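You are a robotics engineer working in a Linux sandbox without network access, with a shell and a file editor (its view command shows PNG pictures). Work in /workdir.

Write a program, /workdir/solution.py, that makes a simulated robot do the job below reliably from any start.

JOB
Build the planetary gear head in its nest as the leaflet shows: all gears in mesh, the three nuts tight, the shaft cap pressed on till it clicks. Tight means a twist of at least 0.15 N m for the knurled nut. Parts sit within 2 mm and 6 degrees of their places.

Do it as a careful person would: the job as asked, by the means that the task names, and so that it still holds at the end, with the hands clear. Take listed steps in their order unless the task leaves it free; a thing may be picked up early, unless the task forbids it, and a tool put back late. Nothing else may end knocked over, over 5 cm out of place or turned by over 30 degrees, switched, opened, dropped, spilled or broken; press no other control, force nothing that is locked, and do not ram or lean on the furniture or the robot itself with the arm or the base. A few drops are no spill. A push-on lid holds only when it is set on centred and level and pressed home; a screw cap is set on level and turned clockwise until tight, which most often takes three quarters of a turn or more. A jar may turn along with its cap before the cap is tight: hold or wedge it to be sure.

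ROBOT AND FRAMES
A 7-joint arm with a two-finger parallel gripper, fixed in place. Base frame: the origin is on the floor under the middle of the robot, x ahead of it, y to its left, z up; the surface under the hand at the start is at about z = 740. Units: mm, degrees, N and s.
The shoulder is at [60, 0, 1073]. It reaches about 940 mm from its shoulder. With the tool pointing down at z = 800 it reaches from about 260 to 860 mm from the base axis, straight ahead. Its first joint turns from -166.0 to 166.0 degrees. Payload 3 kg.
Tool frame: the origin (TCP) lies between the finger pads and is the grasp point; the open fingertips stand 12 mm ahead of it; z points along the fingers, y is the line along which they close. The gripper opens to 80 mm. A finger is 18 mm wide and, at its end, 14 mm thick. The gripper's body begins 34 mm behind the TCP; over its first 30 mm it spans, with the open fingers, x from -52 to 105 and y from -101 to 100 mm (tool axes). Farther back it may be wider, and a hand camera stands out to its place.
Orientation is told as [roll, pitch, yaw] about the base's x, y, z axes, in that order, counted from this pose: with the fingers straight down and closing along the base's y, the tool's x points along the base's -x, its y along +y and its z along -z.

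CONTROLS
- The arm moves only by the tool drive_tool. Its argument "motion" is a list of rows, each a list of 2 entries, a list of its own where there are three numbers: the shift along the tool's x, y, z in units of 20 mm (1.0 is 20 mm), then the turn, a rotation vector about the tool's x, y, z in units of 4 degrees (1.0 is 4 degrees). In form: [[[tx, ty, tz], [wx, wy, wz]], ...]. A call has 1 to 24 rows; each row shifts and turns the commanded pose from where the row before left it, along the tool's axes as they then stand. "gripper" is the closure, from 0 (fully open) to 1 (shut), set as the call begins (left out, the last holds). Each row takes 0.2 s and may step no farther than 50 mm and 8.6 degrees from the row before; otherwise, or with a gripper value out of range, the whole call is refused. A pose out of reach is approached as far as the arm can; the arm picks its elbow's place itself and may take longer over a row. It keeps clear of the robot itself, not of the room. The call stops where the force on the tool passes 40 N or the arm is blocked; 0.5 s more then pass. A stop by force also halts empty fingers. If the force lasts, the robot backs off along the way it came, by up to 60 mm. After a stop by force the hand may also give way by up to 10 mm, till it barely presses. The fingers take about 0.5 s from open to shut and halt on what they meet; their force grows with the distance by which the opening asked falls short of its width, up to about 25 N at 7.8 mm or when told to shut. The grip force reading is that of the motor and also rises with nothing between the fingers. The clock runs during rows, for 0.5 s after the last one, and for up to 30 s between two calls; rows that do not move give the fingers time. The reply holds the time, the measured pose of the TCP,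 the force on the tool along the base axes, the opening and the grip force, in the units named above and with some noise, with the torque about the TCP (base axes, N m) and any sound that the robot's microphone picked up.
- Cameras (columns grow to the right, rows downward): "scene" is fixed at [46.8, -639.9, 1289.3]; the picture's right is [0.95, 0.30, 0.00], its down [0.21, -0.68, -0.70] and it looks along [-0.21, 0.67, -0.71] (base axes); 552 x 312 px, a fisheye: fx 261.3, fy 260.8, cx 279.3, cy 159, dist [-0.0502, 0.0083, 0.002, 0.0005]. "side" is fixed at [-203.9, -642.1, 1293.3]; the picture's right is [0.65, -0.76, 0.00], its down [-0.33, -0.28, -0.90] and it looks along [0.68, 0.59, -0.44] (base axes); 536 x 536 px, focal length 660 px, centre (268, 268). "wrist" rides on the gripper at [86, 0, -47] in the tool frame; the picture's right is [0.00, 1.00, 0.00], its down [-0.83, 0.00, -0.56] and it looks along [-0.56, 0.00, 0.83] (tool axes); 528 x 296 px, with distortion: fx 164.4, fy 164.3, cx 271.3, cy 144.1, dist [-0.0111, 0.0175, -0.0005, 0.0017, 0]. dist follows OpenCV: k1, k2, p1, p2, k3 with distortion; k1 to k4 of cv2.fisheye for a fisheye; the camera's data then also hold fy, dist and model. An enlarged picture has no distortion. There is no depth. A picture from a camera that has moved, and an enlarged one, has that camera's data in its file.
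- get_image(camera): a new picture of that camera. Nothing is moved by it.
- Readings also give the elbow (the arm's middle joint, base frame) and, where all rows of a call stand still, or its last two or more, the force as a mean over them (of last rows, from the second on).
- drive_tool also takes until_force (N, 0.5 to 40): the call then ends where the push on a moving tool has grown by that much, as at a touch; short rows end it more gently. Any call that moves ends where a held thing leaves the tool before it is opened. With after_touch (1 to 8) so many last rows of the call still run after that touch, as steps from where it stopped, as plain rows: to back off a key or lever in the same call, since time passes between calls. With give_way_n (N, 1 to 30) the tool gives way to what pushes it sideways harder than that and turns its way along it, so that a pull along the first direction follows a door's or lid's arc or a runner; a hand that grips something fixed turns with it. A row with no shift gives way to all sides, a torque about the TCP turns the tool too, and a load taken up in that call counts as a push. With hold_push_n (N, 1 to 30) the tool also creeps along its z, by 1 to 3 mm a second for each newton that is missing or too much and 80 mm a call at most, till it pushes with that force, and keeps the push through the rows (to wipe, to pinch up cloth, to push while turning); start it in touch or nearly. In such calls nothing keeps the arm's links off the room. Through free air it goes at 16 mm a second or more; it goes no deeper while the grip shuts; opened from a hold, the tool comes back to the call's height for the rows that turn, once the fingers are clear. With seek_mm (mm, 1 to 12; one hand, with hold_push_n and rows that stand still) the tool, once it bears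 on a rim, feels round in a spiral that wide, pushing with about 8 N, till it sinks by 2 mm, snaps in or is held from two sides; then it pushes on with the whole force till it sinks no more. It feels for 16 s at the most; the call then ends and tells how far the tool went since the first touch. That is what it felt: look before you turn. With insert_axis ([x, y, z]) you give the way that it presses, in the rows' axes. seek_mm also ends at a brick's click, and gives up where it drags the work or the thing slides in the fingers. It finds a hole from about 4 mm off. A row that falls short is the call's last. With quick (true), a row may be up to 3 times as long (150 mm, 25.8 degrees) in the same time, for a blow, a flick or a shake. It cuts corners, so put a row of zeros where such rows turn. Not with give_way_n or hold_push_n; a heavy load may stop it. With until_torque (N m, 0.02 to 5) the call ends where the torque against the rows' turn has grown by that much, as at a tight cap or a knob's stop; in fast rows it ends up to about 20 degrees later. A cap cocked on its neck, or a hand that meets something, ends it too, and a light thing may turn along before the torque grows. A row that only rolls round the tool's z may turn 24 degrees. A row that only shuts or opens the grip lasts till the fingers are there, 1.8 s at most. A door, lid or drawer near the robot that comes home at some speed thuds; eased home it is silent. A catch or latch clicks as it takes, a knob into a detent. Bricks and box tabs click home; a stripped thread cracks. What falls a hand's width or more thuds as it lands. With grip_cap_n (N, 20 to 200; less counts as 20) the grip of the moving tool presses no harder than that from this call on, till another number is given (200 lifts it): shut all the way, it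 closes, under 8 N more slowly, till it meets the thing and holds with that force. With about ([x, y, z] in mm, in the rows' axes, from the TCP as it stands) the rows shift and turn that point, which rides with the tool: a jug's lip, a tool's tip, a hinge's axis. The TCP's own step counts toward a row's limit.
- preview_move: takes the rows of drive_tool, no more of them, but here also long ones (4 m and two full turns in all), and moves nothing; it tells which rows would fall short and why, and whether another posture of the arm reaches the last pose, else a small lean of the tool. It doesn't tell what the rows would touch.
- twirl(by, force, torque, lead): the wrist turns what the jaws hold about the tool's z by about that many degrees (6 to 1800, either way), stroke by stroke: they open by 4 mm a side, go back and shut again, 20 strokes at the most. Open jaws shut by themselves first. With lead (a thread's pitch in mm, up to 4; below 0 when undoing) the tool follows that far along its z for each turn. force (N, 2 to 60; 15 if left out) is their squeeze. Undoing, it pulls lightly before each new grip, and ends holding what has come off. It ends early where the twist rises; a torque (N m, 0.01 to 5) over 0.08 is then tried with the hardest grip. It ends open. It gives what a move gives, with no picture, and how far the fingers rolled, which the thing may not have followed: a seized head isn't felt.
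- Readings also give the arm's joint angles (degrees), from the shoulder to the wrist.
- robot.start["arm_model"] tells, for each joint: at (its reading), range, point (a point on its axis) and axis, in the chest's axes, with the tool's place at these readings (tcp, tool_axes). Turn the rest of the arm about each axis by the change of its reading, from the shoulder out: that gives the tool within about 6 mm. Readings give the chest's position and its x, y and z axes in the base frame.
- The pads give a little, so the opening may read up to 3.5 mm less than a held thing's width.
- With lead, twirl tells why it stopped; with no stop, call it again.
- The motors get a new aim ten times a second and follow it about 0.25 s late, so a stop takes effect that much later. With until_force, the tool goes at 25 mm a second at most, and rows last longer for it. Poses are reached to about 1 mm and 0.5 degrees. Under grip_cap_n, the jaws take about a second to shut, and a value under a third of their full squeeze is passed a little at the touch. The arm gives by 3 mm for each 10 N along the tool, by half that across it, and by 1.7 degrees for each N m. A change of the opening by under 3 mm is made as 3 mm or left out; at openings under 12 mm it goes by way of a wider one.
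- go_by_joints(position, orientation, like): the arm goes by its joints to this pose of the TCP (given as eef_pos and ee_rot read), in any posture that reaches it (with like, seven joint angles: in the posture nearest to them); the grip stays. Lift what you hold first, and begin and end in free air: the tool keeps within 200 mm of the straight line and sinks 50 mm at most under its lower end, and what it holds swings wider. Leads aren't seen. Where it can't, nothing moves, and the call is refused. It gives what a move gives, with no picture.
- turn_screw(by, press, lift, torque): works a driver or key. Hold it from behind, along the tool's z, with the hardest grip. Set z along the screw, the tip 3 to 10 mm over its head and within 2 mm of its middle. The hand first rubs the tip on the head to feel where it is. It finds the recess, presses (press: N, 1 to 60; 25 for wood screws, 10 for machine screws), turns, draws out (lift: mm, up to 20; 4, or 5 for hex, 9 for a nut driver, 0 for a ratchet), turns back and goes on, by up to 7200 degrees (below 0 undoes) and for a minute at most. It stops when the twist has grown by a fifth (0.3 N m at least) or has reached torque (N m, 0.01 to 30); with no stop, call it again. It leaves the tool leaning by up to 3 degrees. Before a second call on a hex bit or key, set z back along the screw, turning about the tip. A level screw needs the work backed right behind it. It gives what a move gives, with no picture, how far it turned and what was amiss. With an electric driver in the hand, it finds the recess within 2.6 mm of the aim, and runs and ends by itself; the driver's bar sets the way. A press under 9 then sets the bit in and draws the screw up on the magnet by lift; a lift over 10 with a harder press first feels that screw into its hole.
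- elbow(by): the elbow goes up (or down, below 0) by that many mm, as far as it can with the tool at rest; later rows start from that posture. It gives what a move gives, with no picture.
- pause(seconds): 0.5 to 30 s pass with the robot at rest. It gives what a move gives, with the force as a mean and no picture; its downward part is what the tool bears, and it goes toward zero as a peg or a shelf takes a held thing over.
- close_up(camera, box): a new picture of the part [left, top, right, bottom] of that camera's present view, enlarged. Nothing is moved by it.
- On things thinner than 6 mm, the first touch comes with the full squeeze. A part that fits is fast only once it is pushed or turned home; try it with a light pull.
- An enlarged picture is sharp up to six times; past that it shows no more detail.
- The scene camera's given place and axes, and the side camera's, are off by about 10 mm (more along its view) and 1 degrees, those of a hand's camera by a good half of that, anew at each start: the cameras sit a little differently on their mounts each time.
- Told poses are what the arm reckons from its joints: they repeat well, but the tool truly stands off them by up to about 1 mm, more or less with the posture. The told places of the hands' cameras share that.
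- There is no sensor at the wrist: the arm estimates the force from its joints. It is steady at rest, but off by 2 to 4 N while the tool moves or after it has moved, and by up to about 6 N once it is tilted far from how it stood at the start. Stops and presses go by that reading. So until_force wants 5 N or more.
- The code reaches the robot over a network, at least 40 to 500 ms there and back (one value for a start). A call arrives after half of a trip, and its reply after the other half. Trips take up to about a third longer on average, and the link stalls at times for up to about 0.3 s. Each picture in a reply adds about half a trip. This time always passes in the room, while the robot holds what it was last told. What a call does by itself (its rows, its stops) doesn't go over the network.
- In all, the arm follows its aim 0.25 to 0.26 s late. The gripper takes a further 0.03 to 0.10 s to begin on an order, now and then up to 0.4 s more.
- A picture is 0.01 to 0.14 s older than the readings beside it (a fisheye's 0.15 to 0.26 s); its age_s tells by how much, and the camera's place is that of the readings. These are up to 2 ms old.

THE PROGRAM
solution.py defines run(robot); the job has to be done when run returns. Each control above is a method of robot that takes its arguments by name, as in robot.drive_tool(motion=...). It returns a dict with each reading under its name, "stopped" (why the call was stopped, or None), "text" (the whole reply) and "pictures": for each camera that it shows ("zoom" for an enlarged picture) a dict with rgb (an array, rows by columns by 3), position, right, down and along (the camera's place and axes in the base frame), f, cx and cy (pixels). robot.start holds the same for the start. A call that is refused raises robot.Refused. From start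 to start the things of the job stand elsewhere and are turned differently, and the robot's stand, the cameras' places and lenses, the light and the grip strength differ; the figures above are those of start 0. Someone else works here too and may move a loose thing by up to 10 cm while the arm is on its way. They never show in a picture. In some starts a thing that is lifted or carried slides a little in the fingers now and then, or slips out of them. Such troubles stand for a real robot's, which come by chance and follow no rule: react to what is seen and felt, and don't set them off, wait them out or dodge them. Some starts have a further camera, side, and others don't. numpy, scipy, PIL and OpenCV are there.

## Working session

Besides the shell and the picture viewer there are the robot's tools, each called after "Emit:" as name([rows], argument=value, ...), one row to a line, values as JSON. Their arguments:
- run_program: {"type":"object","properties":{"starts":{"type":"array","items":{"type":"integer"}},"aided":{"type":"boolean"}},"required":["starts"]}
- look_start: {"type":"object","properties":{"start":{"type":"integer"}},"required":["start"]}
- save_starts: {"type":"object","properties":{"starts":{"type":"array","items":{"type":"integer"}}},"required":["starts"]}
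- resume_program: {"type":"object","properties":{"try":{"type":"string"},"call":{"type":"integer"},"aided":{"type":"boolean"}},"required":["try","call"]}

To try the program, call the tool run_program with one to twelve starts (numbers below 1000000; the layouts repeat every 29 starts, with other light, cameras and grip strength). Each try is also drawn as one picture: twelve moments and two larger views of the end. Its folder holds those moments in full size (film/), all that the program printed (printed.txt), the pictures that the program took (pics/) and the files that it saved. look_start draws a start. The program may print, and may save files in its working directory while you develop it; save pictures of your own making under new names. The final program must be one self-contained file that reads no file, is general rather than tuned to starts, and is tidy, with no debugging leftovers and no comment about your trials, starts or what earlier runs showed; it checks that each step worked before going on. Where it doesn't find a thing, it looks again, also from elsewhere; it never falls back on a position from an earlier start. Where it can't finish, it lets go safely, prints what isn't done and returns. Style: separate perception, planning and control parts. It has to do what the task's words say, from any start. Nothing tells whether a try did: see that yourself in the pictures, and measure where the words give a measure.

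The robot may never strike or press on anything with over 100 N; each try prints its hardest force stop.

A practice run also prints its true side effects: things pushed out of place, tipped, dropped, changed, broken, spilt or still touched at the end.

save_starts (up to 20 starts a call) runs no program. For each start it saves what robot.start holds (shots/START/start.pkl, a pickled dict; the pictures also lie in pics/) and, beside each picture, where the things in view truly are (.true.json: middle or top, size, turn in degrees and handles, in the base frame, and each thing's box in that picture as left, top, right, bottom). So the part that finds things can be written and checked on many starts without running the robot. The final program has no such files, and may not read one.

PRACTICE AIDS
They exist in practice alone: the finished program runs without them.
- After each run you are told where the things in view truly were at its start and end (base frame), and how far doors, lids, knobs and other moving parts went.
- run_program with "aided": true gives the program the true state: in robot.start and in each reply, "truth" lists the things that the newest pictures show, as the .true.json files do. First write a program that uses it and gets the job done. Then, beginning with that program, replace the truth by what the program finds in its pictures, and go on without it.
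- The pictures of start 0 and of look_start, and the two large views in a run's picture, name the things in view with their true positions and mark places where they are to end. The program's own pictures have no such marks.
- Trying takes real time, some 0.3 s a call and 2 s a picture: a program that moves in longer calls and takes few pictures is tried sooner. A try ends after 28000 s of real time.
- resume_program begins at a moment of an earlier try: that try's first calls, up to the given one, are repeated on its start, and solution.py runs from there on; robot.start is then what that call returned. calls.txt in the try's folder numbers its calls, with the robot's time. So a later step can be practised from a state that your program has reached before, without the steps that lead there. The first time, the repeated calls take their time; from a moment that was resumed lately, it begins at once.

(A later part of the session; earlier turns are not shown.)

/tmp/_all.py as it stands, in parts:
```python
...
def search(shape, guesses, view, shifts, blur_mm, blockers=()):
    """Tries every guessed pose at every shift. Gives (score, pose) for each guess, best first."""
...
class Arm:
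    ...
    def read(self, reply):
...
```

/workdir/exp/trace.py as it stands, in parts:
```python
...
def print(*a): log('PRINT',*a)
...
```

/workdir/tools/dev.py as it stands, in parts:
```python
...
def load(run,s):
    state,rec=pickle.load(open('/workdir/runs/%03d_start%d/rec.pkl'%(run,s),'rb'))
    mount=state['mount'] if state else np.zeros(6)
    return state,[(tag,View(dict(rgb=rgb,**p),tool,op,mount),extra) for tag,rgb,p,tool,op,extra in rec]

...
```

```bash
cd /workdir && cat exp/n1.py exp/n2.py | head -70; grep -l "Tz=" runs/*/out.txt; grep -h -E "Tz=" runs/03[23]_*/out.txt | grep -E "gripp=1|twirl|until" | cut -c1-230 | head -70
```

```text
TORQUE=True
_run2=run
def run(robot):
    _ctx['start']=which_start(robot); log('START',_ctx['start']); _run2(robot)
GEARS=(17,21)
_inst2=Builder.install
def _install2(s,step):
    if _ctx['start'] in GEARS:
        if step.shape is NUT: return
    elif step.shape not in (OUTPUT_FLANGE,TALL_RING,SHORT_RING,INPUT_FLANGE,NUT): return
    _ctx['step']=step
    return _inst2(s,step)
Builder.install=_install2
def _roll(arm,angle,step=23.9,still=0,**o):
    n=int(np.ceil(abs(angle)/step)); g=arm.goal
    poses=([g] if 'gripper' in o else [])+[g@upright([0,0,0],angle*k/n) for k in range(1,n+1)]
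    poses+=poses[-1:]*still
    rows=arm.rows_for(poses); end=arm.goal
    arm.read(arm.robot.drive_tool(motion=rows,**o))
    if arm.stopped: end=end@upright([0,0,0],yaw_of(inverse(end)@arm.tool))
    if 'hold_push_n' in o: end=shifted(end,((arm.tool[:3,3]-end[:3,3])@end[:3,2]+0.3*max(arm.force[2],0))*end[:3,2])
    arm.goal=end
    return bool(arm.stopped)
def _height(s,seat):
    v=s.camera.framing(Thing(NUT,raised(seat,3)).hull(8))
    f=search(NUT,[seat],v,np.arange(-2,9,0.2)[:,None]*UP,0.3)[0][1]
    f=refine(NUT,f,[v],[0.3,0.3,1,1.5,1.5,0]); e=inverse(seat)@f
    log('  NUT',e[:3,3],'tilt %.1f score %.2f'%(tilt_of(e),agreement(NUT,f,[v])),'tips %.1f'%(s.arm.tool[2,3]-12-s.bench.base[2,3]),'off',(s.arm.tool[:2,3]-seat[:2,3])); return e[2,3]
def _screw(s,seat):
    arm=s.arm; arm.load=None; variant=(_ctx['step'].place+_ctx['start'])%3; log('  VARIANT',variant)
    push=(5,5,9)[variant]; OPEN=1-28/80
    if variant!=2: _roll(arm,-185-arm.joints[6],hold_push_n=push)
    for k in range(12):
        o=dict(hold_push_n=push) if variant!=1 or k<2 else {}
        if k: o['gripper']=1.0
        stop=_roll(arm,100-arm.joints[6],until_torque=0.12,**o)
        arm.drive([arm.goal],gripper=OPEN)
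        h=_height(s,seat)
        z=seat[2,3]+12+max(10.8,h+8)
        arm.drive([raised(arm.goal,z-arm.tool[2,3])])
        if stop and h<1.2: break
        _roll(arm,-190-arm.joints[6])
    for k in range(2):
        if arm.joints[6]>20: _roll(arm,-100)
        _roll(arm,(40,60)[k],step=(4,8)[k],still=3,gripper=1.0,until_torque=0.5)
        arm.read(arm.robot.pause(seconds=0.5))
        arm.drive([arm.goal],gripper=OPEN); _height(s,seat)
Builder.screw_on=_screw
_ins=Builder.insert
def _insert(s,step,seat):
    if step.shape is not BEARING or step.height<50: return _ins(s,step,seat)
    arm,load=s.arm,s.arm.load
    arm.travel(raised(load.tool_for(seat),step.entry+10)); s.handler.look_at_load(); target=load.tool_for(seat)
    arm.settle(raised(target,step.entry+2.5),load.grasp[:3,3])
    arm.feel(20,7.0)
    if _ctx['start']==21:
        for f in (8,11,14,17,17):
            arm.press(f,[arm.goal]*12)
            if load.at(arm.tool).position[2]-seat[2,3]<7: break
        s.handler.look_at_load()
    else:
        arm.open_to(40); arm.read(arm.robot.pause(seconds=1))
        fit_seated(BEARING,seat,s.camera.framing(Thing(BEARING,raised(seat,8)).hull(16)),24,[])
Builder.insert=_insert
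def _tz(arm): return arm.robot.last['wrist_torque'][2]
def _roll(arm,angle,before=None,after=None,step=23.9,still=0,**o):
    g=arm.goal; poses=[g] if 'gripper' in o else []
    if before is not None: poses+=line(g,before,4.0); g=before
    n=int(np.ceil(abs(angle)/step))
    poses+=[g@upright([0,0,0],angle*k/n) for k in range(1,n+1)]
runs/031_start0/out.txt
runs/031_start1/out.txt
runs/031_start17/out.txt
runs/031_start21/out.txt
runs/031_start3/out.txt
runs/031_start5/out.txt
runs/031_start6/out.txt
runs/031_start9/out.txt
runs/032_start21/out.txt
runs/033_start21/out.txt
runs/034_start17/out.txt
runs/035_start21/out.txt
   #10 drive n5 until=8 t1141 [530.4 -83.9 760.6] [-0.1 -21.9 90.0] F[1 -1 1] w30.2 g0 J3=6 J7=-140 Tz=0.08 
   #11 drive n1 gripp=1 t1142 [530.5 -83.9 760.7] [-0.1 -21.9 90.0] F[1 -1 1] w18.9 g24 J3=6 J7=-140 Tz=0.08 
   #20 drive n10 until=6 t1158 [528.5 -176.5 760.5] [0.2 -22.2 -51.0] F[2 -2 -2] w18.9 g24 J3=-38 J7=83 Tz=0.28 stopped in row 8: the force on the tool changed by as much as was asked; the commanded pose now lies on the row's line
   #30 drive n4 until=8 t1173 [676.4 -97.7 761.0] [0.0 -0.3 0.0] F[1 -2 0] w29.9 g0 J3=11 J7=0 Tz=0.22 
   #31 drive n1 gripp=1 t1174 [676.4 -97.7 761.1] [0.0 -0.3 -0.1] F[1 -2 0] w18.7 g24 J3=11 J7=0 Tz=0.22 
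   #38 drive n5 until=7 t1183 [605.2 0.5 866.7] [-0.2 -0.3 39.8] F[2 -1 0] w18.7 g24 J3=23 J7=-30 Tz=0.20 stopped in row 4: the force on the tool changed by as much as was asked; the commanded pose now lies on the row's line, as f
   #44 drive n15 gripp=1 t1197 [605.0 0.4 864.8] [0.1 -0.2 -99.7] F[1 0 -1] w19.1 g24 J3=-3 J7=99 Tz=0.08 
   #48 drive n15 gripp=1 t1207 [605.0 0.3 864.5] [0.1 -0.1 -100.7] F[2 -1 -1] w18.7 g24 J3=-2 J7=100 Tz=0.14 
   #52 drive n15 gripp=1 t1215 [604.7 0.2 864.6] [0.0 -0.3 -100.6] F[2 -1 1] w18.7 g24 J3=-4 J7=99 Tz=0.17 
   #56 drive n15 gripp=1 t1224 [604.8 0.1 864.4] [-0.1 0.0 -101.3] F[2 -1 -1] w18.5 g24 J3=-6 J7=99 Tz=0.11 
   #60 drive n15 gripp=1 t1234 [604.9 0.4 864.4] [-0.2 -0.1 -102.6] F[1 -3 -2] w18.5 g25 J3=-7 J7=100 Tz=0.24 
   #64 drive n15 gripp=1 t1242 [604.9 0.4 864.2] [0.1 -0.1 -102.8] F[3 0 0] w18.5 g24 J3=-8 J7=100 Tz=0.07 
   #68 drive n15 gripp=1 t1251 [604.9 1.6 863.6] [0.2 -0.3 -102.8] F[2 -1 0] w18.5 g24 J3=-8 J7=100 Tz=0.23 
   #72 drive n5 gripp=1 t1256 [604.7 0.4 860.8] [0.0 -0.1 -40.2] F[4 -2 -2] w18.9 g24 J3=0 J7=40 Tz=0.22 
   #77 drive n11 gripp=1 t1264 [604.5 0.4 860.4] [-0.1 -0.2 -40.2] F[2 -2 0] w18.9 g24 J3=1 J7=41 Tz=0.01 
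   #96 drive n4 until=8 t1288 [530.3 -178.8 760.8] [0.0 0.0 29.7] F[2 -1 0] w29.5 g0 J3=3 J7=-47 Tz=0.17 
   #97 drive n1 gripp=1 t1289 [530.1 -178.8 760.8] [0.0 0.0 29.7] F[2 -1 0] w19.1 g24 J3=3 J7=-47 Tz=0.18 
   #106 drive n5 until=7 t1302 [537.8 38.5 866.5] [-0.1 0.0 79.2] F[3 -1 0] w19.1 g24 J3=17 J7=-70 Tz=0.03 stopped in row 4: the force on the tool changed by as much as was asked; the commanded pose now lies on the row's line, as 
   #112 drive n15 gripp=1 t1317 [538.1 39.2 864.9] [-0.1 0.0 -96.3] F[1 -1 0] w18.9 g24 J3=-7 J7=99 Tz=0.14 
   #116 drive n15 gripp=1 t1326 [538.1 39.0 864.1] [-0.1 -0.1 -97.3] F[1 -1 0] w18.7 g24 J3=-9 J7=100 Tz=0.12 
   #120 drive n15 gripp=1 t1336 [538.0 39.0 864.9] [0.1 -0.2 -97.5] F[2 0 -1] w18.5 g24 J3=-11 J7=100 Tz=0.06 
   #124 drive n15 gripp=1 t1344 [537.9 38.9 864.9] [-0.1 -0.1 -98.0] F[1 -1 3] w18.7 g24 J3=-12 J7=100 Tz=-0.01 
   #128 drive n15 gripp=1 t1352 [538.1 39.7 864.9] [-0.1 -0.1 -98.8] F[2 -1 1] w18.4 g24 J3=-12 J7=100 Tz=0.06 
   #132 drive n15 gripp=1 t1361 [538.3 39.6 864.4] [-0.1 -0.1 -98.7] F[3 0 -1] w18.5 g24 J3=-13 J7=100 Tz=0.15 
   #136 drive n15 gripp=1 t1369 [538.2 39.1 865.0] [0.2 -0.2 -98.6] F[2 1 -1] w18.5 g24 J3=-16 J7=100 Tz=-0.12 
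   #140 drive n5 gripp=1 t1375 [538.3 39.4 860.8] [0.0 0.0 79.5] F[1 -2 -1] w19.1 g24 J3=5 J7=-74 Tz=-0.03 
   #145 drive n11 gripp=1 t1383 [538.3 39.6 860.7] [0.0 -0.1 79.6] F[2 -1 0] w19.1 g24 J3=1 J7=-75 Tz=0.15 
   #163 drive n4 until=8 t1405 [615.4 -210.5 760.5] [0.1 0.0 29.9] F[2 -1 -1] w29.5 g0 J3=-8 J7=-58 Tz=0.13 
   #164 drive n1 gripp=1 t1406 [615.3 -210.5 760.5] [0.1 0.0 29.9] F[2 -1 -1] w18.7 g24 J3=-8 J7=-58 Tz=0.12 
   #174 drive n4 until=7 t1421 [538.3 -38.1 866.3] [0.2 -0.1 39.8] F[1 0 1] w18.7 g24 J3=-5 J7=-46 Tz=0.13 stopped in row 4: the force on the tool changed by as much as was asked; the commanded pose now lies on the row's line, as 
   #180 drive n15 gripp=1 t1435 [538.2 -37.7 865.0] [0.0 -0.2 -110.3] F[3 0 0] w18.9 g24 J3=-23 J7=100 Tz=-0.06 
   #184 drive n15 gripp=1 t1444 [538.0 -38.1 864.7] [0.0 0.0 -110.5] F[2 -1 1] w18.9 g24 J3=-25 J7=99 Tz=0.04 
   #188 drive n15 gripp=1 t1452 [538.1 -38.0 864.2] [0.1 0.2 -111.9] F[3 0 -2] w18.7 g24 J3=-26 J7=100 Tz=0.17 
   #192 drive n15 gripp=1 t1461 [538.1 -37.9 864.4] [0.0 0.0 -112.4] F[1 -1 3] w18.7 g24 J3=-30 J7=99 Tz=0.07 
   #196 drive n15 gripp=1 t1470 [537.9 -38.2 864.4] [0.0 0.0 -113.5] F[1 0 0] w18.4 g24 J3=-32 J7=100 Tz=-0.05 
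   #200 drive n15 gripp=1 t1478 [538.0 -37.8 864.8] [-0.1 0.0 -114.2] F[1 -2 3] w18.5 g24 J3=-34 J7=99 Tz=0.09 
   #204 drive n15 gripp=1 t1487 [537.6 -38.1 864.2] [-0.1 0.3 -115.2] F[-1 -2 0] w18.7 g24 J3=-36 J7=99 Tz=-0.11 
   #208 drive n5 gripp=1 t1492 [537.5 -38.0 860.7] [0.0 -0.1 19.6] F[0 -2 -1] w19.1 g24 J3=-20 J7=-30 Tz=0.00 
   #213 drive n11 gripp=1 t1500 [538.0 -38.0 860.7] [0.0 -0.2 19.7] F[1 -1 1] w19.1 g25 J3=-21 J7=-30 Tz=0.15 
   #232 drive n3 until=8 t1525 [542.4 221.2 755.5] [0.1 0.1 75.0] F[1 -1 -1] w41.8 g0 J3=-3 J7=-54 Tz=0.22 
   #233 drive n1 gripp=1 t1526 [542.3 221.1 755.5] [0.1 0.1 75.0] F[1 -1 -1] w31.1 g24 J3=-3 J7=-54 Tz=0.22 
   #10 drive n3 until=8 t1137 [543.2 224.5 756.3] [0.0 0.2 75.1] F[2 -1 1] w41.8 g0 J3=10 J7=-39 Tz=0.08 
   #11 drive n1 gripp=1 t1138 [543.2 224.6 756.4] [0.0 0.2 75.1] F[2 -1 1] w31.0 g24 J3=10 J7=-39 Tz=0.07 
   #22 drive n14 until=7 t1156 [562.3 1.2 877.9] [0.1 0.5 45.2] F[2 0 0] w31.0 g24 J3=5 J7=-43 Tz=0.21 stopped in row 8: the force on the tool changed by as much as was asked; the commanded pose now lies on the row's line, as far 
   #29 drive n17 until=6 t1166 [560.9 0.3 882.7] [0.1 -0.2 45.2] F[1 0 0] w14.9 g0 J3=5 J7=-44 Tz=0.09 stopped in row 6: the force on the tool changed by as much as was asked; the commanded pose now lies on the row's line, as far 
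   #46 drive n4 until=8 t1194 [506.6 -454.5 756.6] [0.0 -0.2 -0.1] F[2 -1 0] w26.8 g0 J3=-8 J7=-53 Tz=0.07 
   #47 drive n1 gripp=1 t1196 [506.6 -454.4 756.6] [0.0 -0.2 -0.1] F[2 -1 1] w16.2 g24 J3=-8 J7=-53 Tz=0.06 
   #59 drive n4 until=7 t1215 [559.4 -0.1 880.2] [-0.3 -0.3 45.0] F[1 -2 0] w16.2 g24 J3=7 J7=-43 Tz=0.21 
   #66 drive n1 gripp=1 t1225 [560.1 0.4 897.6] [-0.2 0.2 44.9] F[2 -2 -2] w0.0 g18 J3=7 J7=-43 Tz=-0.08 
   #68 drive n13 until=6 t1229 [560.8 1.0 883.2] [-0.1 0.2 44.9] F[1 -2 0] w0.0 g18 J3=7 J7=-43 Tz=0.13 stopped in row 12: the force on the tool changed by as much as was asked; the commanded pose now lies on the row's line, as fa
   #79 drive n1 gripp=1 t1246 [559.9 0.9 898.0] [-0.2 0.2 44.9] F[3 -1 0] w0.0 g18 J3=7 J7=-43 Tz=0.11 
   #81 drive n13 until=6 t1250 [560.6 0.8 881.7] [-0.2 0.1 44.9] F[1 -2 0] w0.0 g18 J3=7 J7=-43 Tz=0.07 stopped in row 13: the force on the tool changed by as much as was asked; the commanded pose now lies on the row's line, as fa
   #97 drive n5 until=8 t1278 [529.2 -83.1 760.7] [-0.2 -21.9 90.2] F[2 -1 1] w30.2 g0 J3=10 J7=-138 Tz=0.21 
   #98 drive n1 gripp=1 t1279 [529.3 -83.0 760.9] [-0.2 -21.9 90.2] F[2 -1 1] w18.9 g24 J3=10 J7=-138 Tz=0.22 
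   #105 drive n10 until=6 t1290 [466.3 -160.0 760.8] [-0.5 -21.8 8.9] F[1 -1 -2] w18.9 g24 J3=9 J7=-144 Tz=0.37 stopped in row 9: the force on the tool changed by as much as was asked; the commanded pose now lies on the row's line
   #115 drive n4 until=8 t1305 [675.7 -97.3 760.4] [-0.2 0.0 -0.2] F[2 -1 0] w29.9 g0 J3=-10 J7=-17 Tz=0.21 
   #116 drive n1 gripp=1 t1306 [675.7 -97.3 760.5] [-0.2 0.0 -0.2] F[2 -1 0] w18.7 g24 J3=-10 J7=-17 Tz=0.23 
   #125 drive n4 until=7 t1319 [604.1 0.1 866.5] [-0.1 0.1 39.8] F[4 0 2] w18.7 g24 J3=-4 J7=-41 Tz=-0.01 stopped in row 4: the force on the tool changed by as much as was asked; the commanded pose now lies on the row's line, as f
   #127 drive n3 until=7 t1326 [604.1 0.1 866.5] [-0.2 0.1 39.8] F[4 0 2] w18.7 g24 J3=-4 J7=-41 Tz=-0.01 stopped in row 3: the force on the tool changed by as much as was asked; the commanded pose now lies on the row's line, as f
   #129 drive n3 until=7 t1332 [604.1 0.1 866.4] [-0.2 0.1 39.8] F[4 0 2] w18.7 g24 J3=-4 J7=-41 Tz=-0.01 stopped in row 3: the force on the tool changed by as much as was asked; the commanded pose now lies on the row's line, as f
   #131 drive n3 until=7 t1339 [604.3 -0.1 866.4] [-0.2 0.1 39.8] F[4 0 2] w18.7 g24 J3=-4 J7=-41 Tz=-0.02 stopped in row 3: the force on the tool changed by as much as was asked; the commanded pose now lies on the row's line, as 
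   #139 drive n4 until=7 t1349 [604.5 0.2 866.2] [-0.1 0.2 39.8] F[2 0 0] w18.7 g24 J3=-4 J7=-41 Tz=-0.18 stopped in row 4: the force on the tool changed by as much as was asked; the commanded pose now lies on the row's line, as f
   #145 drive n15 gripp=1 t1363 [604.6 0.9 865.5] [-0.1 -0.1 -110.0] F[2 -2 1] w18.9 g24 J3=-28 J7=98 Tz=0.14 
   #149 drive n15 gripp=1 t1373 [604.6 0.4 864.2] [-0.1 0.0 -111.5] F[4 0 -2] w18.9 g24 J3=-29 J7=99 Tz=0.14 
   #153 drive n15 gripp=1 t1383 [604.5 -0.1 864.0] [0.0 0.0 -112.3] F[2 -1 0] w18.7 g24 J3=-30 J7=99 Tz=0.04 
   #157 drive n15 gripp=1 t1393 [604.9 -0.0 864.4] [0.0 0.1 -113.0] F[1 -2 0] w18.5 g24 J3=-30 J7=100 Tz=0.08 
   #161 drive n15 gripp=1 t1401 [604.8 0.3 865.0] [0.0 0.0 -113.5] F[1 -1 3] w18.4 g24 J3=-33 J7=99 Tz=0.23 
   #165 twirl n0 by=700 lead=0.1 torqu=0.3 force=25 t1433 [604.4 -0.2 864.0] [-0.1 -0.1 -12.9] F[1 0 -2] w29.5 g0 J3=-11 J7=9 Tz=-0.12 fingers rolled: 350.0 | strokes: 4 | stopped: it turns too hard, or the strokes slip, at about 
   #167 twirl n0 by=700 lead=0.1 torqu=0.3 force=25 t1498 [603.9 -0.4 864.6] [0.0 0.3 8.0] F[2 0 0] w29.5 g0 J3=-5 J7=-10 Tz=0.14 fingers rolled: 700.0 | strokes: 8
```

```bash
cd /workdir && cat > tools/nuts.py <<'EOF'
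import glob,re,sys
for f in sorted(sum((glob.glob('/workdir/runs/%03d_*/out.txt'%int(r)) for r in sys.argv[1:]),[])):
    L=open(f).read().split('\n'); seq=[]
    for l in L:
        if l.startswith('==== STEP'):
            if seq and any('TW' in s for s in seq): print(f.split('/')[-2][-8:],' '.join(seq))
            seq=[]
        m=re.match(r'  seated knurled nut \[ *(\S+) +(\S+) +(\S+?) *\]',l)
        if m: seq.append(m[3])
        m=re.search(r'twirl.*rolled: ([\d.]+) \| strokes: (\d+)(.*)',l)
        if m: seq.append('<TW %d/%s %s>'%(float(m[1]),m[2],'asked' if 'asked' in m[3] else (re.findall(r'\d\.\d+',m[3]) or ['none'])[0]))
        m=re.search(r'drive n(\d+) gripp=1 .*g(\d+)',l)
        if m and int(m[1])>3: seq.append('s%s'%m[1])
EOF
python3 tools/nuts.py 36 37 41
```

```text
_start64 s10 s16 5.20 s16 4.18 s16 3.65 s16 2.71 s16 1.93 s16 1.36 s12 0.23 <TW 167/3 0.24> 0.47 0.50
_start64 s9 s16 4.80 s16 4.26 s16 3.43 s16 2.79 s16 1.66 s16 0.68 <TW 797/8 none> s16 0.40 0.01
_start64 s10 s16 4.94 s16 4.53 s16 3.50 s16 2.81 s16 2.08 s16 1.13 <TW 561/5 0.24> -0.15 -0.46
_start67 s10 s16 5.65 s16 4.95 s16 3.96 s16 3.50 s16 2.28 s16 1.85 s16 0.93 <TW 900/6 none> s16 0.60 0.91
_start67 s9 s16 4.90 s16 4.48 s16 3.80 s16 2.93 s16 2.17 s16 1.28 s11 0.69 <TW 164/3 0.23> 0.22 0.60
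_start67 s10 s16 5.41 s16 4.85 s16 3.65 s16 3.44 s16 2.52 s16 1.75 s16 0.30 <TW 294/4 0.26> -0.18 0.22
_start72 s11 s16 4.62 s16 4.04 s16 3.29 s16 2.25 s16 1.78 s16 1.10 <TW 529/5 asked> 0.15 0.67
_start72 s9 s16 4.89 s16 4.03 s16 3.20 s16 2.56 s16 1.75 s16 0.86 <TW 330/4 0.26> 0.26 0.94
_start72 s10 s16 5.23 s16 4.20 s16 3.58 s16 2.80 s16 2.07 s16 1.18 s9 0.66 <TW 664/10 0.28> 0.26 -0.00
_start77 s10 s16 5.29 s16 3.99 s16 3.17 s16 2.80 s16 1.79 s16 0.91 <TW 545/5 asked> 0.29 0.39
_start77 s8 s16 5.11 s16 3.91 s16 2.93 s16 2.41 s16 1.75 s16 1.10 <TW 654/6 0.28> 0.06 0.93
_start77 s10 s16 4.92 s16 4.24 s16 3.32 s16 2.32 s16 1.46 s14 0.71 <TW 377/4 0.26> -0.34 -0.94
7_start0 s10 s16 5.39 s16 4.66 s16 3.75 s16 3.03 s16 2.32 s16 1.30 s11 0.64 <TW 140/3 0.21> 0.12 0.27
7_start0 s9 s16 5.15 s16 4.75 s16 3.64 s16 2.77 s16 1.87 s16 1.19 s9 0.25 <TW 194/3 0.26> 0.02 0.23
7_start0 s10 s16 5.08 s16 4.48 s16 3.53 s16 2.77 s16 1.78 s16 1.16 s9 0.33 <TW 191/3 0.22> 0.24 0.52
_start21 s10 s16 4.93 s16 4.14 s16 3.34 s16 2.49 s16 1.72 s16 0.93 <TW 339/4 0.24> 0.03 -0.14
7_start3 s10 s16 4.89 s16 4.15 s16 3.25 s16 2.47 s16 1.83 s16 1.02 <TW 381/4 0.24> 0.09 0.74
7_start3 s9 s16 5.09 s16 4.03 s16 2.86 s16 2.33 s16 1.52 s14 1.09 <TW 721/8 none> s16 -0.03 0.14
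7_start3 s10 s16 4.86 s16 4.24 s16 3.41 s16 2.80 s16 1.68 s16 1.12 <TW 900/6 none> s16 -0.25 -0.40
_start69 s10 s16 4.81 s16 3.98 s16 3.53 s16 2.49 s16 1.62 s16 0.88 <TW 329/4 asked> 0.01 -0.05
_start69 s9 s16 4.83 s16 3.97 s16 3.18 s16 2.24 s16 1.48 s14 0.90 <TW 900/6 none> s16 -0.57 -0.71
_start69 s10 s16 4.74 s16 3.87 s16 2.93 s16 2.24 s16 1.42 s13 0.50 <TW 674/8 asked> -0.14 -0.20
7_start7 s10 s16 5.06 s16 4.28 s16 3.45 s16 2.64 s16 1.77 s16 0.66 <TW 319/4 0.25> 0.22 -0.03
7_start7 s8 s16 5.02 s16 4.13 s16 3.07 s16 2.24 s16 1.86 s16 0.83 <TW 499/7 0.25> 0.35 0.53
7_start7 s10 s16 5.19 s16 4.23 s16 3.60 s16 2.61 s16 1.78 s16 0.80 <TW 499/7 asked> -0.05 -0.06
start233 s10 s16 4.85 s16 4.02 s16 3.26 s16 2.40 s16 1.63 s16 0.93 <TW 545/7 0.25> 0.24 0.40
start233 s9 s16 5.07 s16 4.22 s16 2.99 s16 2.29 s16 1.57 s15 0.74 <TW 356/4 0.27> 0.40 0.59
start233 s10 s16 4.85 s16 3.96 s16 3.30 s16 2.42 s16 1.66 s16 0.95 <TW 474/7 0.26> -0.06 0.12
start237 s10 s16 4.83 s16 4.18 s16 3.28 s16 2.72 s16 1.58 s15 0.79 <TW 350/4 0.29> 0.32 0.40
start237 s9 s16 4.57 s16 4.14 s16 3.19 s16 2.59 s16 1.74 s16 1.08 <TW 319/4 0.25> 0.40 0.55
start237 s9 s16 4.98 s16 3.93 s16 3.24 s16 2.24 s16 1.41 s13 1.21 s10 0.96 <TW 294/4 0.27> 0.13 -0.20
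start240 s11 s16 4.57 s16 4.14 s16 3.28 s16 2.23 s16 1.91 s16 0.94 <TW 900/6 none> s16 0.43 0.60
start240 s9 s16 4.80 s16 4.14 s16 3.05 s16 2.13 s16 1.46 s13 0.67 <TW 900/6 none> s16 0.07 -0.04
start240 s10 s16 5.07 s16 3.94 s16 3.13 s16 2.36 s16 1.65 s16 0.52 <TW 499/5 0.29> -0.04 -0.19
start243 s10 s16 5.21 s16 4.61 s16 3.79 s16 2.90 s16 2.55 s16 1.35 s12 0.63 <TW 509/7 0.23> 0.43 0.39
start243 s9 s16 5.22 s16 4.38 s16 3.45 s16 2.76 s16 1.78 s16 1.30 s11 0.52 <TW 137/3 0.22> 0.15 0.53
start243 s10 s16 5.28 s16 4.26 s16 3.81 s16 2.76 s16 2.16 s16 1.55 s15 0.59 <TW 519/7 0.28> -0.18 -0.39
start247 s10 s16 4.82 s16 3.74 s16 3.36 s16 2.23 s16 1.79 s16 0.56 <TW 329/4 0.27> 0.06 0.41
start247 s9 s16 5.07 s16 4.26 s16 3.58 s16 2.59 s16 1.91 s16 0.77 <TW 377/4 asked> -0.15 -0.05
start247 s10 s16 5.14 s16 4.17 s16 3.54 s16 2.61 s16 1.68 s16 0.87 <TW 391/4 0.28> -0.03 -0.25
start251 s10 s16 4.69 s16 4.35 s16 3.43 s16 2.57 s16 1.94 s16 1.18 s9 0.53 <TW 500/8 0.21> 0.24 0.51
start251 s8 s16 5.13 s16 4.35 s16 3.56 s16 2.42 s16 1.82 s16 1.32 s11 0.06 <TW 151/3 0.22> -0.44 -0.73
start251 s10 s16 5.12 s16 4.09 s16 3.74 s16 2.79 s16 1.89 s16 1.04 <TW 474/7 0.28> -0.12 -0.45
start256 s10 s16 5.32 s16 3.91 s16 3.27 s16 2.49 s16 1.82 s16 1.09 <TW 860/7 0.27> -0.19 -0.37
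start256 s9 s16 4.77 s16 4.07 s16 3.09 s16 2.39 s16 1.60 s16 0.66 <TW 797/8 none> s16 0.06 0.28
start256 s10 s16 4.87 s16 4.26 s16 3.31 s16 2.62 s16 1.94 s16 0.89 <TW 331/4 0.20> -0.45 -1.01
start259 s9 s16 4.94 s16 4.75 s16 s16 4.52 s16 3.53 s16 2.88 s16 2.06 s16 1.09 <TW 689/6 0.27> 0.19 0.63
start259 s8 s16 5.01 s16 4.32 s16 3.55 s16 2.76 s16 2.05 s16 1.20 s10 0.40 <TW 187/3 0.28> 0.33 0.25
start259 s10 s16 4.92 s16 4.44 s16 3.70 s16 2.64 s16 1.85 s16 0.99 <TW 900/8 none> s16 -0.27 -0.38
```

```bash
cd /workdir && sed -n 786,800p runs/041_start233/out.txt | cut -c1-230; sed -n 186,203p runs/041_start251/out.txt | cut -c1-200; sed -n 156,168p runs/041_start256/out.txt | cut -c1-200; grep -h -A7 "press_home shaft cap" runs/041_start2{59,47,40}/out.txt | grep -E "heard|tips" | cut -c1-250; for s in 259 247 240 237 233 243 251 256; do grep -E "seated shaft cap|heard" runs/041_start$s/out.txt | sed -E 's/.*(heard.*)/\1/' | cut -c1-70 | tr '\n' ';'; echo; done
```

```text
    .521 drive n6  t1001 [356.4 428.8 869.8] [0.0 -0.1 84.9] F[3 0 -1] w18.9 g24 J3=1 J7=-29 
    .522 drive n6  t1002 [357.5 428.7 869.4] [0.0 -0.1 84.9] F[2 0 -1] w18.9 g25 J3=1 J7=-29 
    .523 drive n6  t1004 [357.1 428.4 869.8] [0.0 -0.1 84.9] F[3 0 -1] w18.9 g25 J3=1 J7=-29 
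   #524 drive n4 until=7 t1006 [357.4 428.7 866.4] [0.0 -0.1 84.9] F[2 -2 4] w18.9 g25 J3=1 J7=-29 
     tips 80.0 load [44.87 -0.24 71.92] yaw -35.2 tilt 0.1
> finish knurled nut/0
   #525 drive n10 gripp=1 t1008 [356.8 428.3 863.0] [0.0 0.1 -114.2] F[0 -1 -1] w18.9 g26 J3=24 J7=-181 
   #526 drive n16 gripp=1 t1012 [356.3 428.1 862.3] [-0.1 0.1 -44.7] F[-1 -4 1] w18.9 g25 J3=-20 J7=92 
   #527 drive n1 gripp=0.65 t1014 [356.7 428.3 862.7] [-0.1 0.1 -44.9] F[0 -1 1] w27.9 g0 J3=-20 J7=92 stopped in row 1: the force on the tool passed its limit at 40 N (the readings are from after the stop); the commanded pose is 
  seated knurled nut [-0.29 -0.22 4.85] yaw 0.0 tilt 0.2 score 0.94
  shot 87 seated
    .529 drive n15  t1018 [356.5 428.6 866.0] [0.2 0.3 -122.3] F[2 0 0] w25.0 g0 J3=22 J7=-174 
   #530 drive n16 gripp=1 t1022 [356.7 428.4 865.0] [-0.1 -0.1 -52.8] F[-2 3 -1] w18.9 g25 J3=-21 J7=101 
   #531 drive n1 gripp=0.65 t1023 [356.7 428.4 865.0] [-0.1 -0.1 -52.3] F[0 2 -1] w27.9 g0 J3=-21 J7=100 
  seated knurled nut [-0.05 -0.12 4.02] yaw 0.0 tilt 0.2 score 0.96
   #139 drive n1 gripp=0.5 t314 [397.0 322.9 805.5] [-0.1 0.0 105.0] F[1 -2 1] w40.0 g0 J3=3 J7=-59 
    .140 drive n5  t316 [396.8 323.1 825.0] [-0.1 0.0 105.0] F[1 -1 1] w40.0 g0 J3=3 J7=-60 
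> press_home bearing/0 28
    .141 drive n5  t317 [397.2 323.2 871.0] [-0.1 0.0 105.0] F[1 -1 0] w40.0 g0 J3=4 J7=-60 
    .142 drive n2  t319 [397.1 323.1 863.9] [-0.1 0.0 105.0] F[1 0 3] w40.0 g0 J3=4 J7=-60 
   #143 drive n1 gripp=0.812 t320 [397.1 323.1 864.0] [-0.1 0.0 105.0] F[1 0 3] w15.2 g0 J3=4 J7=-60 
    .144 drive n13  t323 [396.9 323.2 819.9] [-0.1 0.0 105.0] F[0 0 3] w15.2 g0 J3=4 J7=-59 
   #145 drive n10 until=6 t325 [396.7 323.2 812.4] [-0.1 0.0 105.0] F[1 0 2] w15.2 g0 J3=4 J7=-59 stopped in row 7: the force on the tool changed by as much as was asked; the commanded pose now lies o
     tips 25.9 
   #146 drive n22 hold_=28 t327 [397.4 323.3 807.6] [-0.2 -0.1 105.0] F[1 -1 2] w15.2 g1 J3=4 J7=-59 stopped in row 4: the force on the tool passed its limit at 40 N (the readings are from after the s
     tips 21.1 
   #147 drive n5 hold_=3 t328 [397.3 323.5 807.7] [-0.2 -0.1 105.0] F[1 -1 3] w15.2 g0 J3=4 J7=-59 
     tips 21.2 
    .148 drive n7  t330 [397.2 323.5 832.7] [-0.3 -0.1 105.0] F[0 -1 0] w15.2 g0 J3=4 J7=-59 
  pressed True
    .149 drive n6  t332 [389.2 348.6 881.4] [-0.2 0.0 105.0] F[2 -1 3] w15.2 g0 J3=7 J7=-57 
    .150 drive n2  t334 [389.5 348.3 881.6] [-0.2 -0.1 105.0] F[2 -1 3] w15.2 g0 J3=7 J7=-57 
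   #151 drive n1 gripp=0 t335 [389.5 348.3 881.5] [-0.2 -0.1 105.0] F[2 -1 3] w79.9 g0 J3=7 J7=-57 
    .125 drive n5  t323 [325.7 393.5 871.9] [-0.4 0.0 105.0] F[0 0 0] w39.8 g0 J3=-13 J7=-51 
    .126 drive n2  t325 [326.0 393.5 864.1] [-0.4 0.0 105.0] F[0 -2 2] w39.8 g0 J3=-13 J7=-52 
   #127 drive n1 gripp=0.812 t327 [326.0 393.5 864.1] [-0.4 0.0 105.0] F[0 -1 2] w14.7 g0 J3=-13 J7=-52 
    .128 drive n13  t330 [326.1 393.6 819.9] [-0.4 0.0 105.0] F[0 -1 1] w14.7 g0 J3=-10 J7=-54 
   #129 drive n10 until=6 t333 [325.6 393.4 812.4] [-0.4 0.0 105.0] F[0 0 0] w14.7 g0 J3=-10 J7=-54 stopped in row 7: the force on the tool changed by as much as was asked; the commanded pose now lies
     tips 25.8 
   #130 drive n22 hold_=28 t338 [326.0 394.1 807.5] [-0.3 -0.3 105.0] F[-3 -6 28] w14.8 g0 J3=-9 J7=-55 
     tips 20.9 
   #131 drive n5 hold_=3 t340 [325.6 393.7 807.6] [-0.1 0.0 105.0] F[1 0 0] w14.7 g0 J3=-9 J7=-55 stopped in row 3: the force on the tool passed its limit at 40 N (the readings are from after the stop
     tips 21.0 
    .132 drive n7  t342 [325.5 393.9 832.8] [-0.2 -0.1 105.1] F[-1 -1 -2] w14.7 g0 J3=-10 J7=-53 
  pressed True
    .133 drive n6  t344 [318.7 419.7 881.2] [-0.2 0.0 105.0] F[1 0 0] w14.7 g0 J3=-10 J7=-49 
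     tips 96.3 
     tips 96.7 
   #889 drive n22 hold_=28 t1774 [325.4 396.5 881.0] [-0.4 -0.6 100.1] F[-3 -1 28] w0.0 g27 J3=11 J7=-42 heard: snap
heard: snap;  seated shaft cap [0.00 -0.51 1.32] yaw -0.0 tilt 0.2 score 0.86;
heard: snap;  seated shaft cap [0.56 -0.26 1.03] yaw 0.0 tilt 0.2 score 0.82;
heard: snap;  seated shaft cap [0.45 -0.23 1.01] yaw 0.0 tilt 0.1 score 0.76;
heard: snap;  seated shaft cap [-0.12 -0.56 1.18] yaw -0.0 tilt 0.2 score 0.86;
heard: snap;  seated shaft cap [-0.21 -0.02 0.89] yaw -0.0 tilt 0.1 score 0.88;
heard: snap;  seated shaft cap [0.17 -0.13 0.98] yaw 0.0 tilt 0.1 score 0.87;
heard: thud | stopped in row 15: the held thing left the tool; the com;heard: snap;  seated shaft cap [0.11 -0.22 0.89] yaw 0.0 tilt 0.1 score 0.88;
heard: snap;  seated shaft cap [-0.36 0.02 0.76] yaw -0.0 tilt 0.2 score 0.86;
```

```bash
cd /workdir && f(){ echo "=== $1 $2"; grep -v -E '^    \.|^  shot|^     tips' runs/$1/out.txt | grep -A$3 -E "^ +#$2 " | cut -c1-170 | grep -v -E "^   #.*(gripp=0|elbow)"; }; f 028_start0 181 16; f 030_start7 654 22; f 037_start21 614 22; f 037_start21 674 16; f 039_start120 246 10
```

```text
=== 028_start0 181
   #181 drive n13  t287 [475.7 149.8 893.8] [0.4 0.0 45.2] F[0 0 -2] w0.0 g18 J3=17 J7=-26 heard: thud | stopped in row 11: the held thing left the tool; the commanded po
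! insert the tall ring gear slipped out of the fingers
PRINT the tall ring gear slipped out of the fingers; trying again
> recover tall ring gear the tall ring gear slipped out of the fingers
> survey fn [475.7 149.8 893.8] (320.00)
  patches 1
  identify scan [486.04 212.01] -> None
  patches 0
  patches 0
  patches 0
  patches 1
  identify scan [465.1  188.55] -> None
  patches 0
  patches 0
  patches 0
=== 030_start7 654
  pins 1 [0.50 0.03 44.90] yaw 5.6 tilt 0.0
  seated nylon planet gear [-0.30 0.06 0.17] yaw 0.0 tilt 0.1 score 0.35
PRINT the nylon planet gear slipped out of the fingers and fell into its place
  pins 1 [0.19 0.20 44.90] yaw 6.4 tilt 0.0
  seated nylon planet gear [-0.01 -0.00 0.73] yaw -0.0 tilt 0.2 score 0.75
==== STEP nylon planet gear/2 call 658 real 2495
> survey fn None
  patches 1
  identify scan [471.31  92.31] -> nylon planet gear [472.75 86.34 740.50] yaw -0.0 tilt 0.0
  plan (grip(90.0, 0.0) lean -47 gap 10, False) heading 90
> look_closely nylon planet gear [472.75 86.34 740.50] yaw -0.0 tilt 0.0 90.00
  identify look_closely [472.56  86.22] -> nylon planet gear [473.09 86.55 740.50] yaw -0.0 tilt 0.0
  plan (grip(78.0, 0.0) lean 0 gap 10, True) heading 75
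> pick nylon planet gear [473.09 86.55 740.50] yaw -3.2 tilt 0.0 view grip(78.0, 0.0) lean 0 gap 10
  measure [473.02 86.56 740.55] yaw -3.2 tilt 0.0 moved [-0.07  0.01  0.05] score 0.66
   #671 drive n3 until=8 t1259 [473.5 86.7 756.3] [-0.2 -0.3 74.8] F[0 -1 0] w33.6 g0 J3=-4 J7=-73 
   #672 drive n1 gripp=1 t1260 [473.5 86.6 756.5] [-0.2 -0.3 74.8] F[0 -1 0] w23.7 g31 J3=-4 J7=-73 
  shut [ 0.09 -0.43 15.95] change [-0.16 -0.46  0.  ] [-0. -0.  0.] score 0.69 phase -2.9
> insert nylon planet gear/2 [502.65 -18.42 819.40] yaw -35.4 tilt 0.0
  held nylon planet gear [ 0.08 -0.66 15.89] change [-0.01 -0.23 -0.06] [-0.02 -0.03 -0.  ] score 0.65 phase -3.5
   #682 drive n6 until=7 t1276 [502.2 -18.2 844.5] [-0.2 -0.2 42.6] F[0 -1 2] w23.7 g31 J3=-17 J7=-50 stopped in row 6: the force on the tool changed by as much as was as
=== 037_start21 614
=== 037_start21 674
   #674 drive n19  t1205 [588.9 -66.1 900.1] [0.0 0.1 56.5] F[2 -1 0] w0.0 g18 J3=4 J7=-63 heard: thud | stopped in row 15: the held thing left the tool; the commanded po
! insert the knurled nut slipped out of the fingers
PRINT Trying again, as the knurled nut slipped out of the fingers.
> recover knurled nut/1 the knurled nut slipped out of the fingers
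> survey fn [588.9 -66.1 900.1] (320.00)
  patches 1
  identify scan [609.76 -47.22] -> knurled nut [608.72 -53.23 746.40] yaw -0.0 tilt 0.0
  patches 0
  patches 0
  patches 0
  patches 0
  patches 0
  patches 0
  patches 0
  patches 0
=== 039_start120 246
   #246 drive n24 until=7 t574 [397.7 397.1 821.0] [-0.1 0.6 48.1] F[0 0 1] w1.2 g0 J3=10 J7=8 stopped in row 24: the held thing left the tool; the commanded pose is now 
! insert the output carrier slipped out of the fingers
PRINT Trying again, as the output carrier slipped out of the fingers.
> recover output carrier/0 the output carrier slipped out of the fingers
  seated output carrier [0.10 -0.63 -0.04] yaw 3.1 tilt 0.2 score 0.78
> finish output carrier/0
  seated output carrier [0.06 -0.72 0.06] yaw 3.1 tilt 0.2 score 0.77
  pins 0 [0.01 -0.41 27.30] yaw 3.1 tilt 0.0
==== STEP tall ring gear/0 call 253 real 1003
  plan (grip(0.0, 0.0) lean 14 gap 4, False) heading 81
```

```bash
cd /workdir && cp -r src old/src_g && cat exp/which.py | cut -c1-300 | head -12; cat exp/quick.py; sed -n '/^def records/,$p' tools/dev.py; cat tools/sh.py; python3 - <<'EOF'
import json
d=json.load(open('/workdir/shots/0/pics/000_wrist.true.json')) if __import__('os').path.exists('/workdir/shots/0/pics/000_wrist.true.json') else None
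print(str(d)[:900])
EOF
```

```text
_STARTS={0: [529.5, -5.7, 1018.7], 1: [171.5, 331.9, 1097.9], 2: [539.8, -126.9, 1070.2], 3: [371.4, 130.8, 1062.8], 4: [500.0, -66.8, 1073.3], 5: [498.5, -12.3, 1028.8], 6: [402.1, 271.2, 1023.7], 7: [340.5, -250.6, 1081.8], 8: [202.4, 361.1, 1097.1], 9: [217.2, 427.3, 994.5], 10: [17.1, 476.4, 104
def which_start(robot): return min(_STARTS,key=lambda s:np.linalg.norm(np.array(_STARTS[s])-robot.start['eef_pos']))
_bring=Builder.bring; _finish=Builder.finish
def _qbring(s,step):
    if STEPS.index(step)<14: return _bring(s,step)
    s.handler.clear_nest(); s.handler.fetch(step.shape,s.seats(step))
    choice=best_seat(s.arm.load,s.seats(step),s.bench.obstacles()); log('  QUICK seat',choice and choice[0])
    s.arm.travel(raised(s.arm.load.tool_for(choice[1]),step.entry+10)); s.handler.look_at_load()
    s.handler.set_down(); s.bench.fixed.append(s.bench.loose.pop()); s.bench.wanted.remove(step.shape)
def _qfinish(s,step):
    if STEPS.index(step)<14: return _finish(s,step)
Builder.bring=_qbring; Builder.finish=_qfinish
def records(run,s=None,tags=None):
    d=glob.glob('/workdir/runs/%03d_start%s'%(run,'*' if s is None else s))[0]
    with open(d+'/rec.pkl','rb') as f:
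        while True:
            try: tag,shot,views,extra,b=pickle.load(f)
            except EOFError: return
            if tags and tag not in tags: continue
            r=Rec(); r.tag,r.shot,r.extra,r.mat,r.dir=tag,shot,extra,b['mat'],d
            r.views=[View(dict(rgb=cv2.imdecode(np.frombuffer(v[0],np.uint8),1),**v[1]),v[2],v[3],v[4]) for v in views]; r.mount=views[0][4]
            T=lambda L:[Thing(SHAPES[n],f) for n,f in L]
            blocks=[]
            for n,o in b['blocks']:
                k=Block.__new__(Block); k.normals,k.offsets=n,o; blocks.append(k)
            r.bench=Bench(b['table'],b['nest'],blocks,T(b['fixed']),T(b['loose']),[SHAPES[n] for n in b['wanted']])
            yield r
def cropped(view,items,pts,sc=3,blockers=()):
    im=overlay(view,items,sc,blockers); q=view.project(pts)*sc
    lo=np.maximum(q.min(0),0).astype(int); hi=q.max(0).astype(int)
    return im[lo[1]:hi[1],lo[0]:hi[0]]
import sys,cv2,numpy as np,os
ims=[]; cols=3
for a in sys.argv[1:]:
    if a.startswith('c'): cols=int(a[1:]); continue
    run,s,ids=a.split(':')
    for p in ids.split(','):
        x=p.split('-')
        for i in range(int(x[0]),int(x[-1])+1):
            f='/workdir/runs/%03d_start%s/s%03d.jpg'%(int(run),s,i)
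            if os.path.exists(f): ims.append(cv2.imread(f))
H=max(i.shape[0] for i in ims); W=max(i.shape[1] for i in ims)
o=[cv2.copyMakeBorder(i,0,H-i.shape[0],0,W-i.shape[1],0) for i in ims]
while len(o)%cols: o.append(np.zeros_like(o[0]))
cv2.imwrite('/workdir/view/a.png',np.vstack([np.hstack(o[i:i+cols]) for i in range(0,len(o),cols)])); print(len(ims))
{'time_s': 0.0, 'things': [{'name': 'output flange', 'centre': [599.0, 150.0, 776.0], 'size': [90.0, 92.0, 72.0], 'yaw': -176.0, 'tilt': 0, 'foot_top_z': [740.0, 812.0], 'box': [319, 99, 374, 152]}, {'name': 'gear head bearing', 'centre': [608.0, 494.0, 745.0], 'size': [32.0, 32.0, 10.0], 'yaw': -171.0, 'tilt': 0, 'foot_top_z': [740.0, 750.0], 'box': [495, 114, 525, 130]}, {'name': 'gear head bearing', 'centre': [346.0, 146.0, 745.0], 'size': [32.0, 32.0, 10.0], 'yaw': -129.0, 'tilt': 0, 'foot_top_z': [740.0, 750.0]}, {'name': 'output carrier', 'centre': [467.0, -22.0, 772.0], 'size': [56.0, 56.0, 64.0], 'yaw': -102.0, 'tilt': 0, 'foot_top_z': [740.0, 804.0], 'box': [239, 30, 277, 74]}, {'name': 'stage carrier', 'centre': [379.0, -74.0, 755.0], 'size': [56.0, 56.0, 29.0], 'yaw': 158.0, 'tilt': 0, 'foot_top_z': [740.0, 769.0], 'box': [203, -10, 237, 3]}, {'name': 'tall ring gear', 'centre
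```

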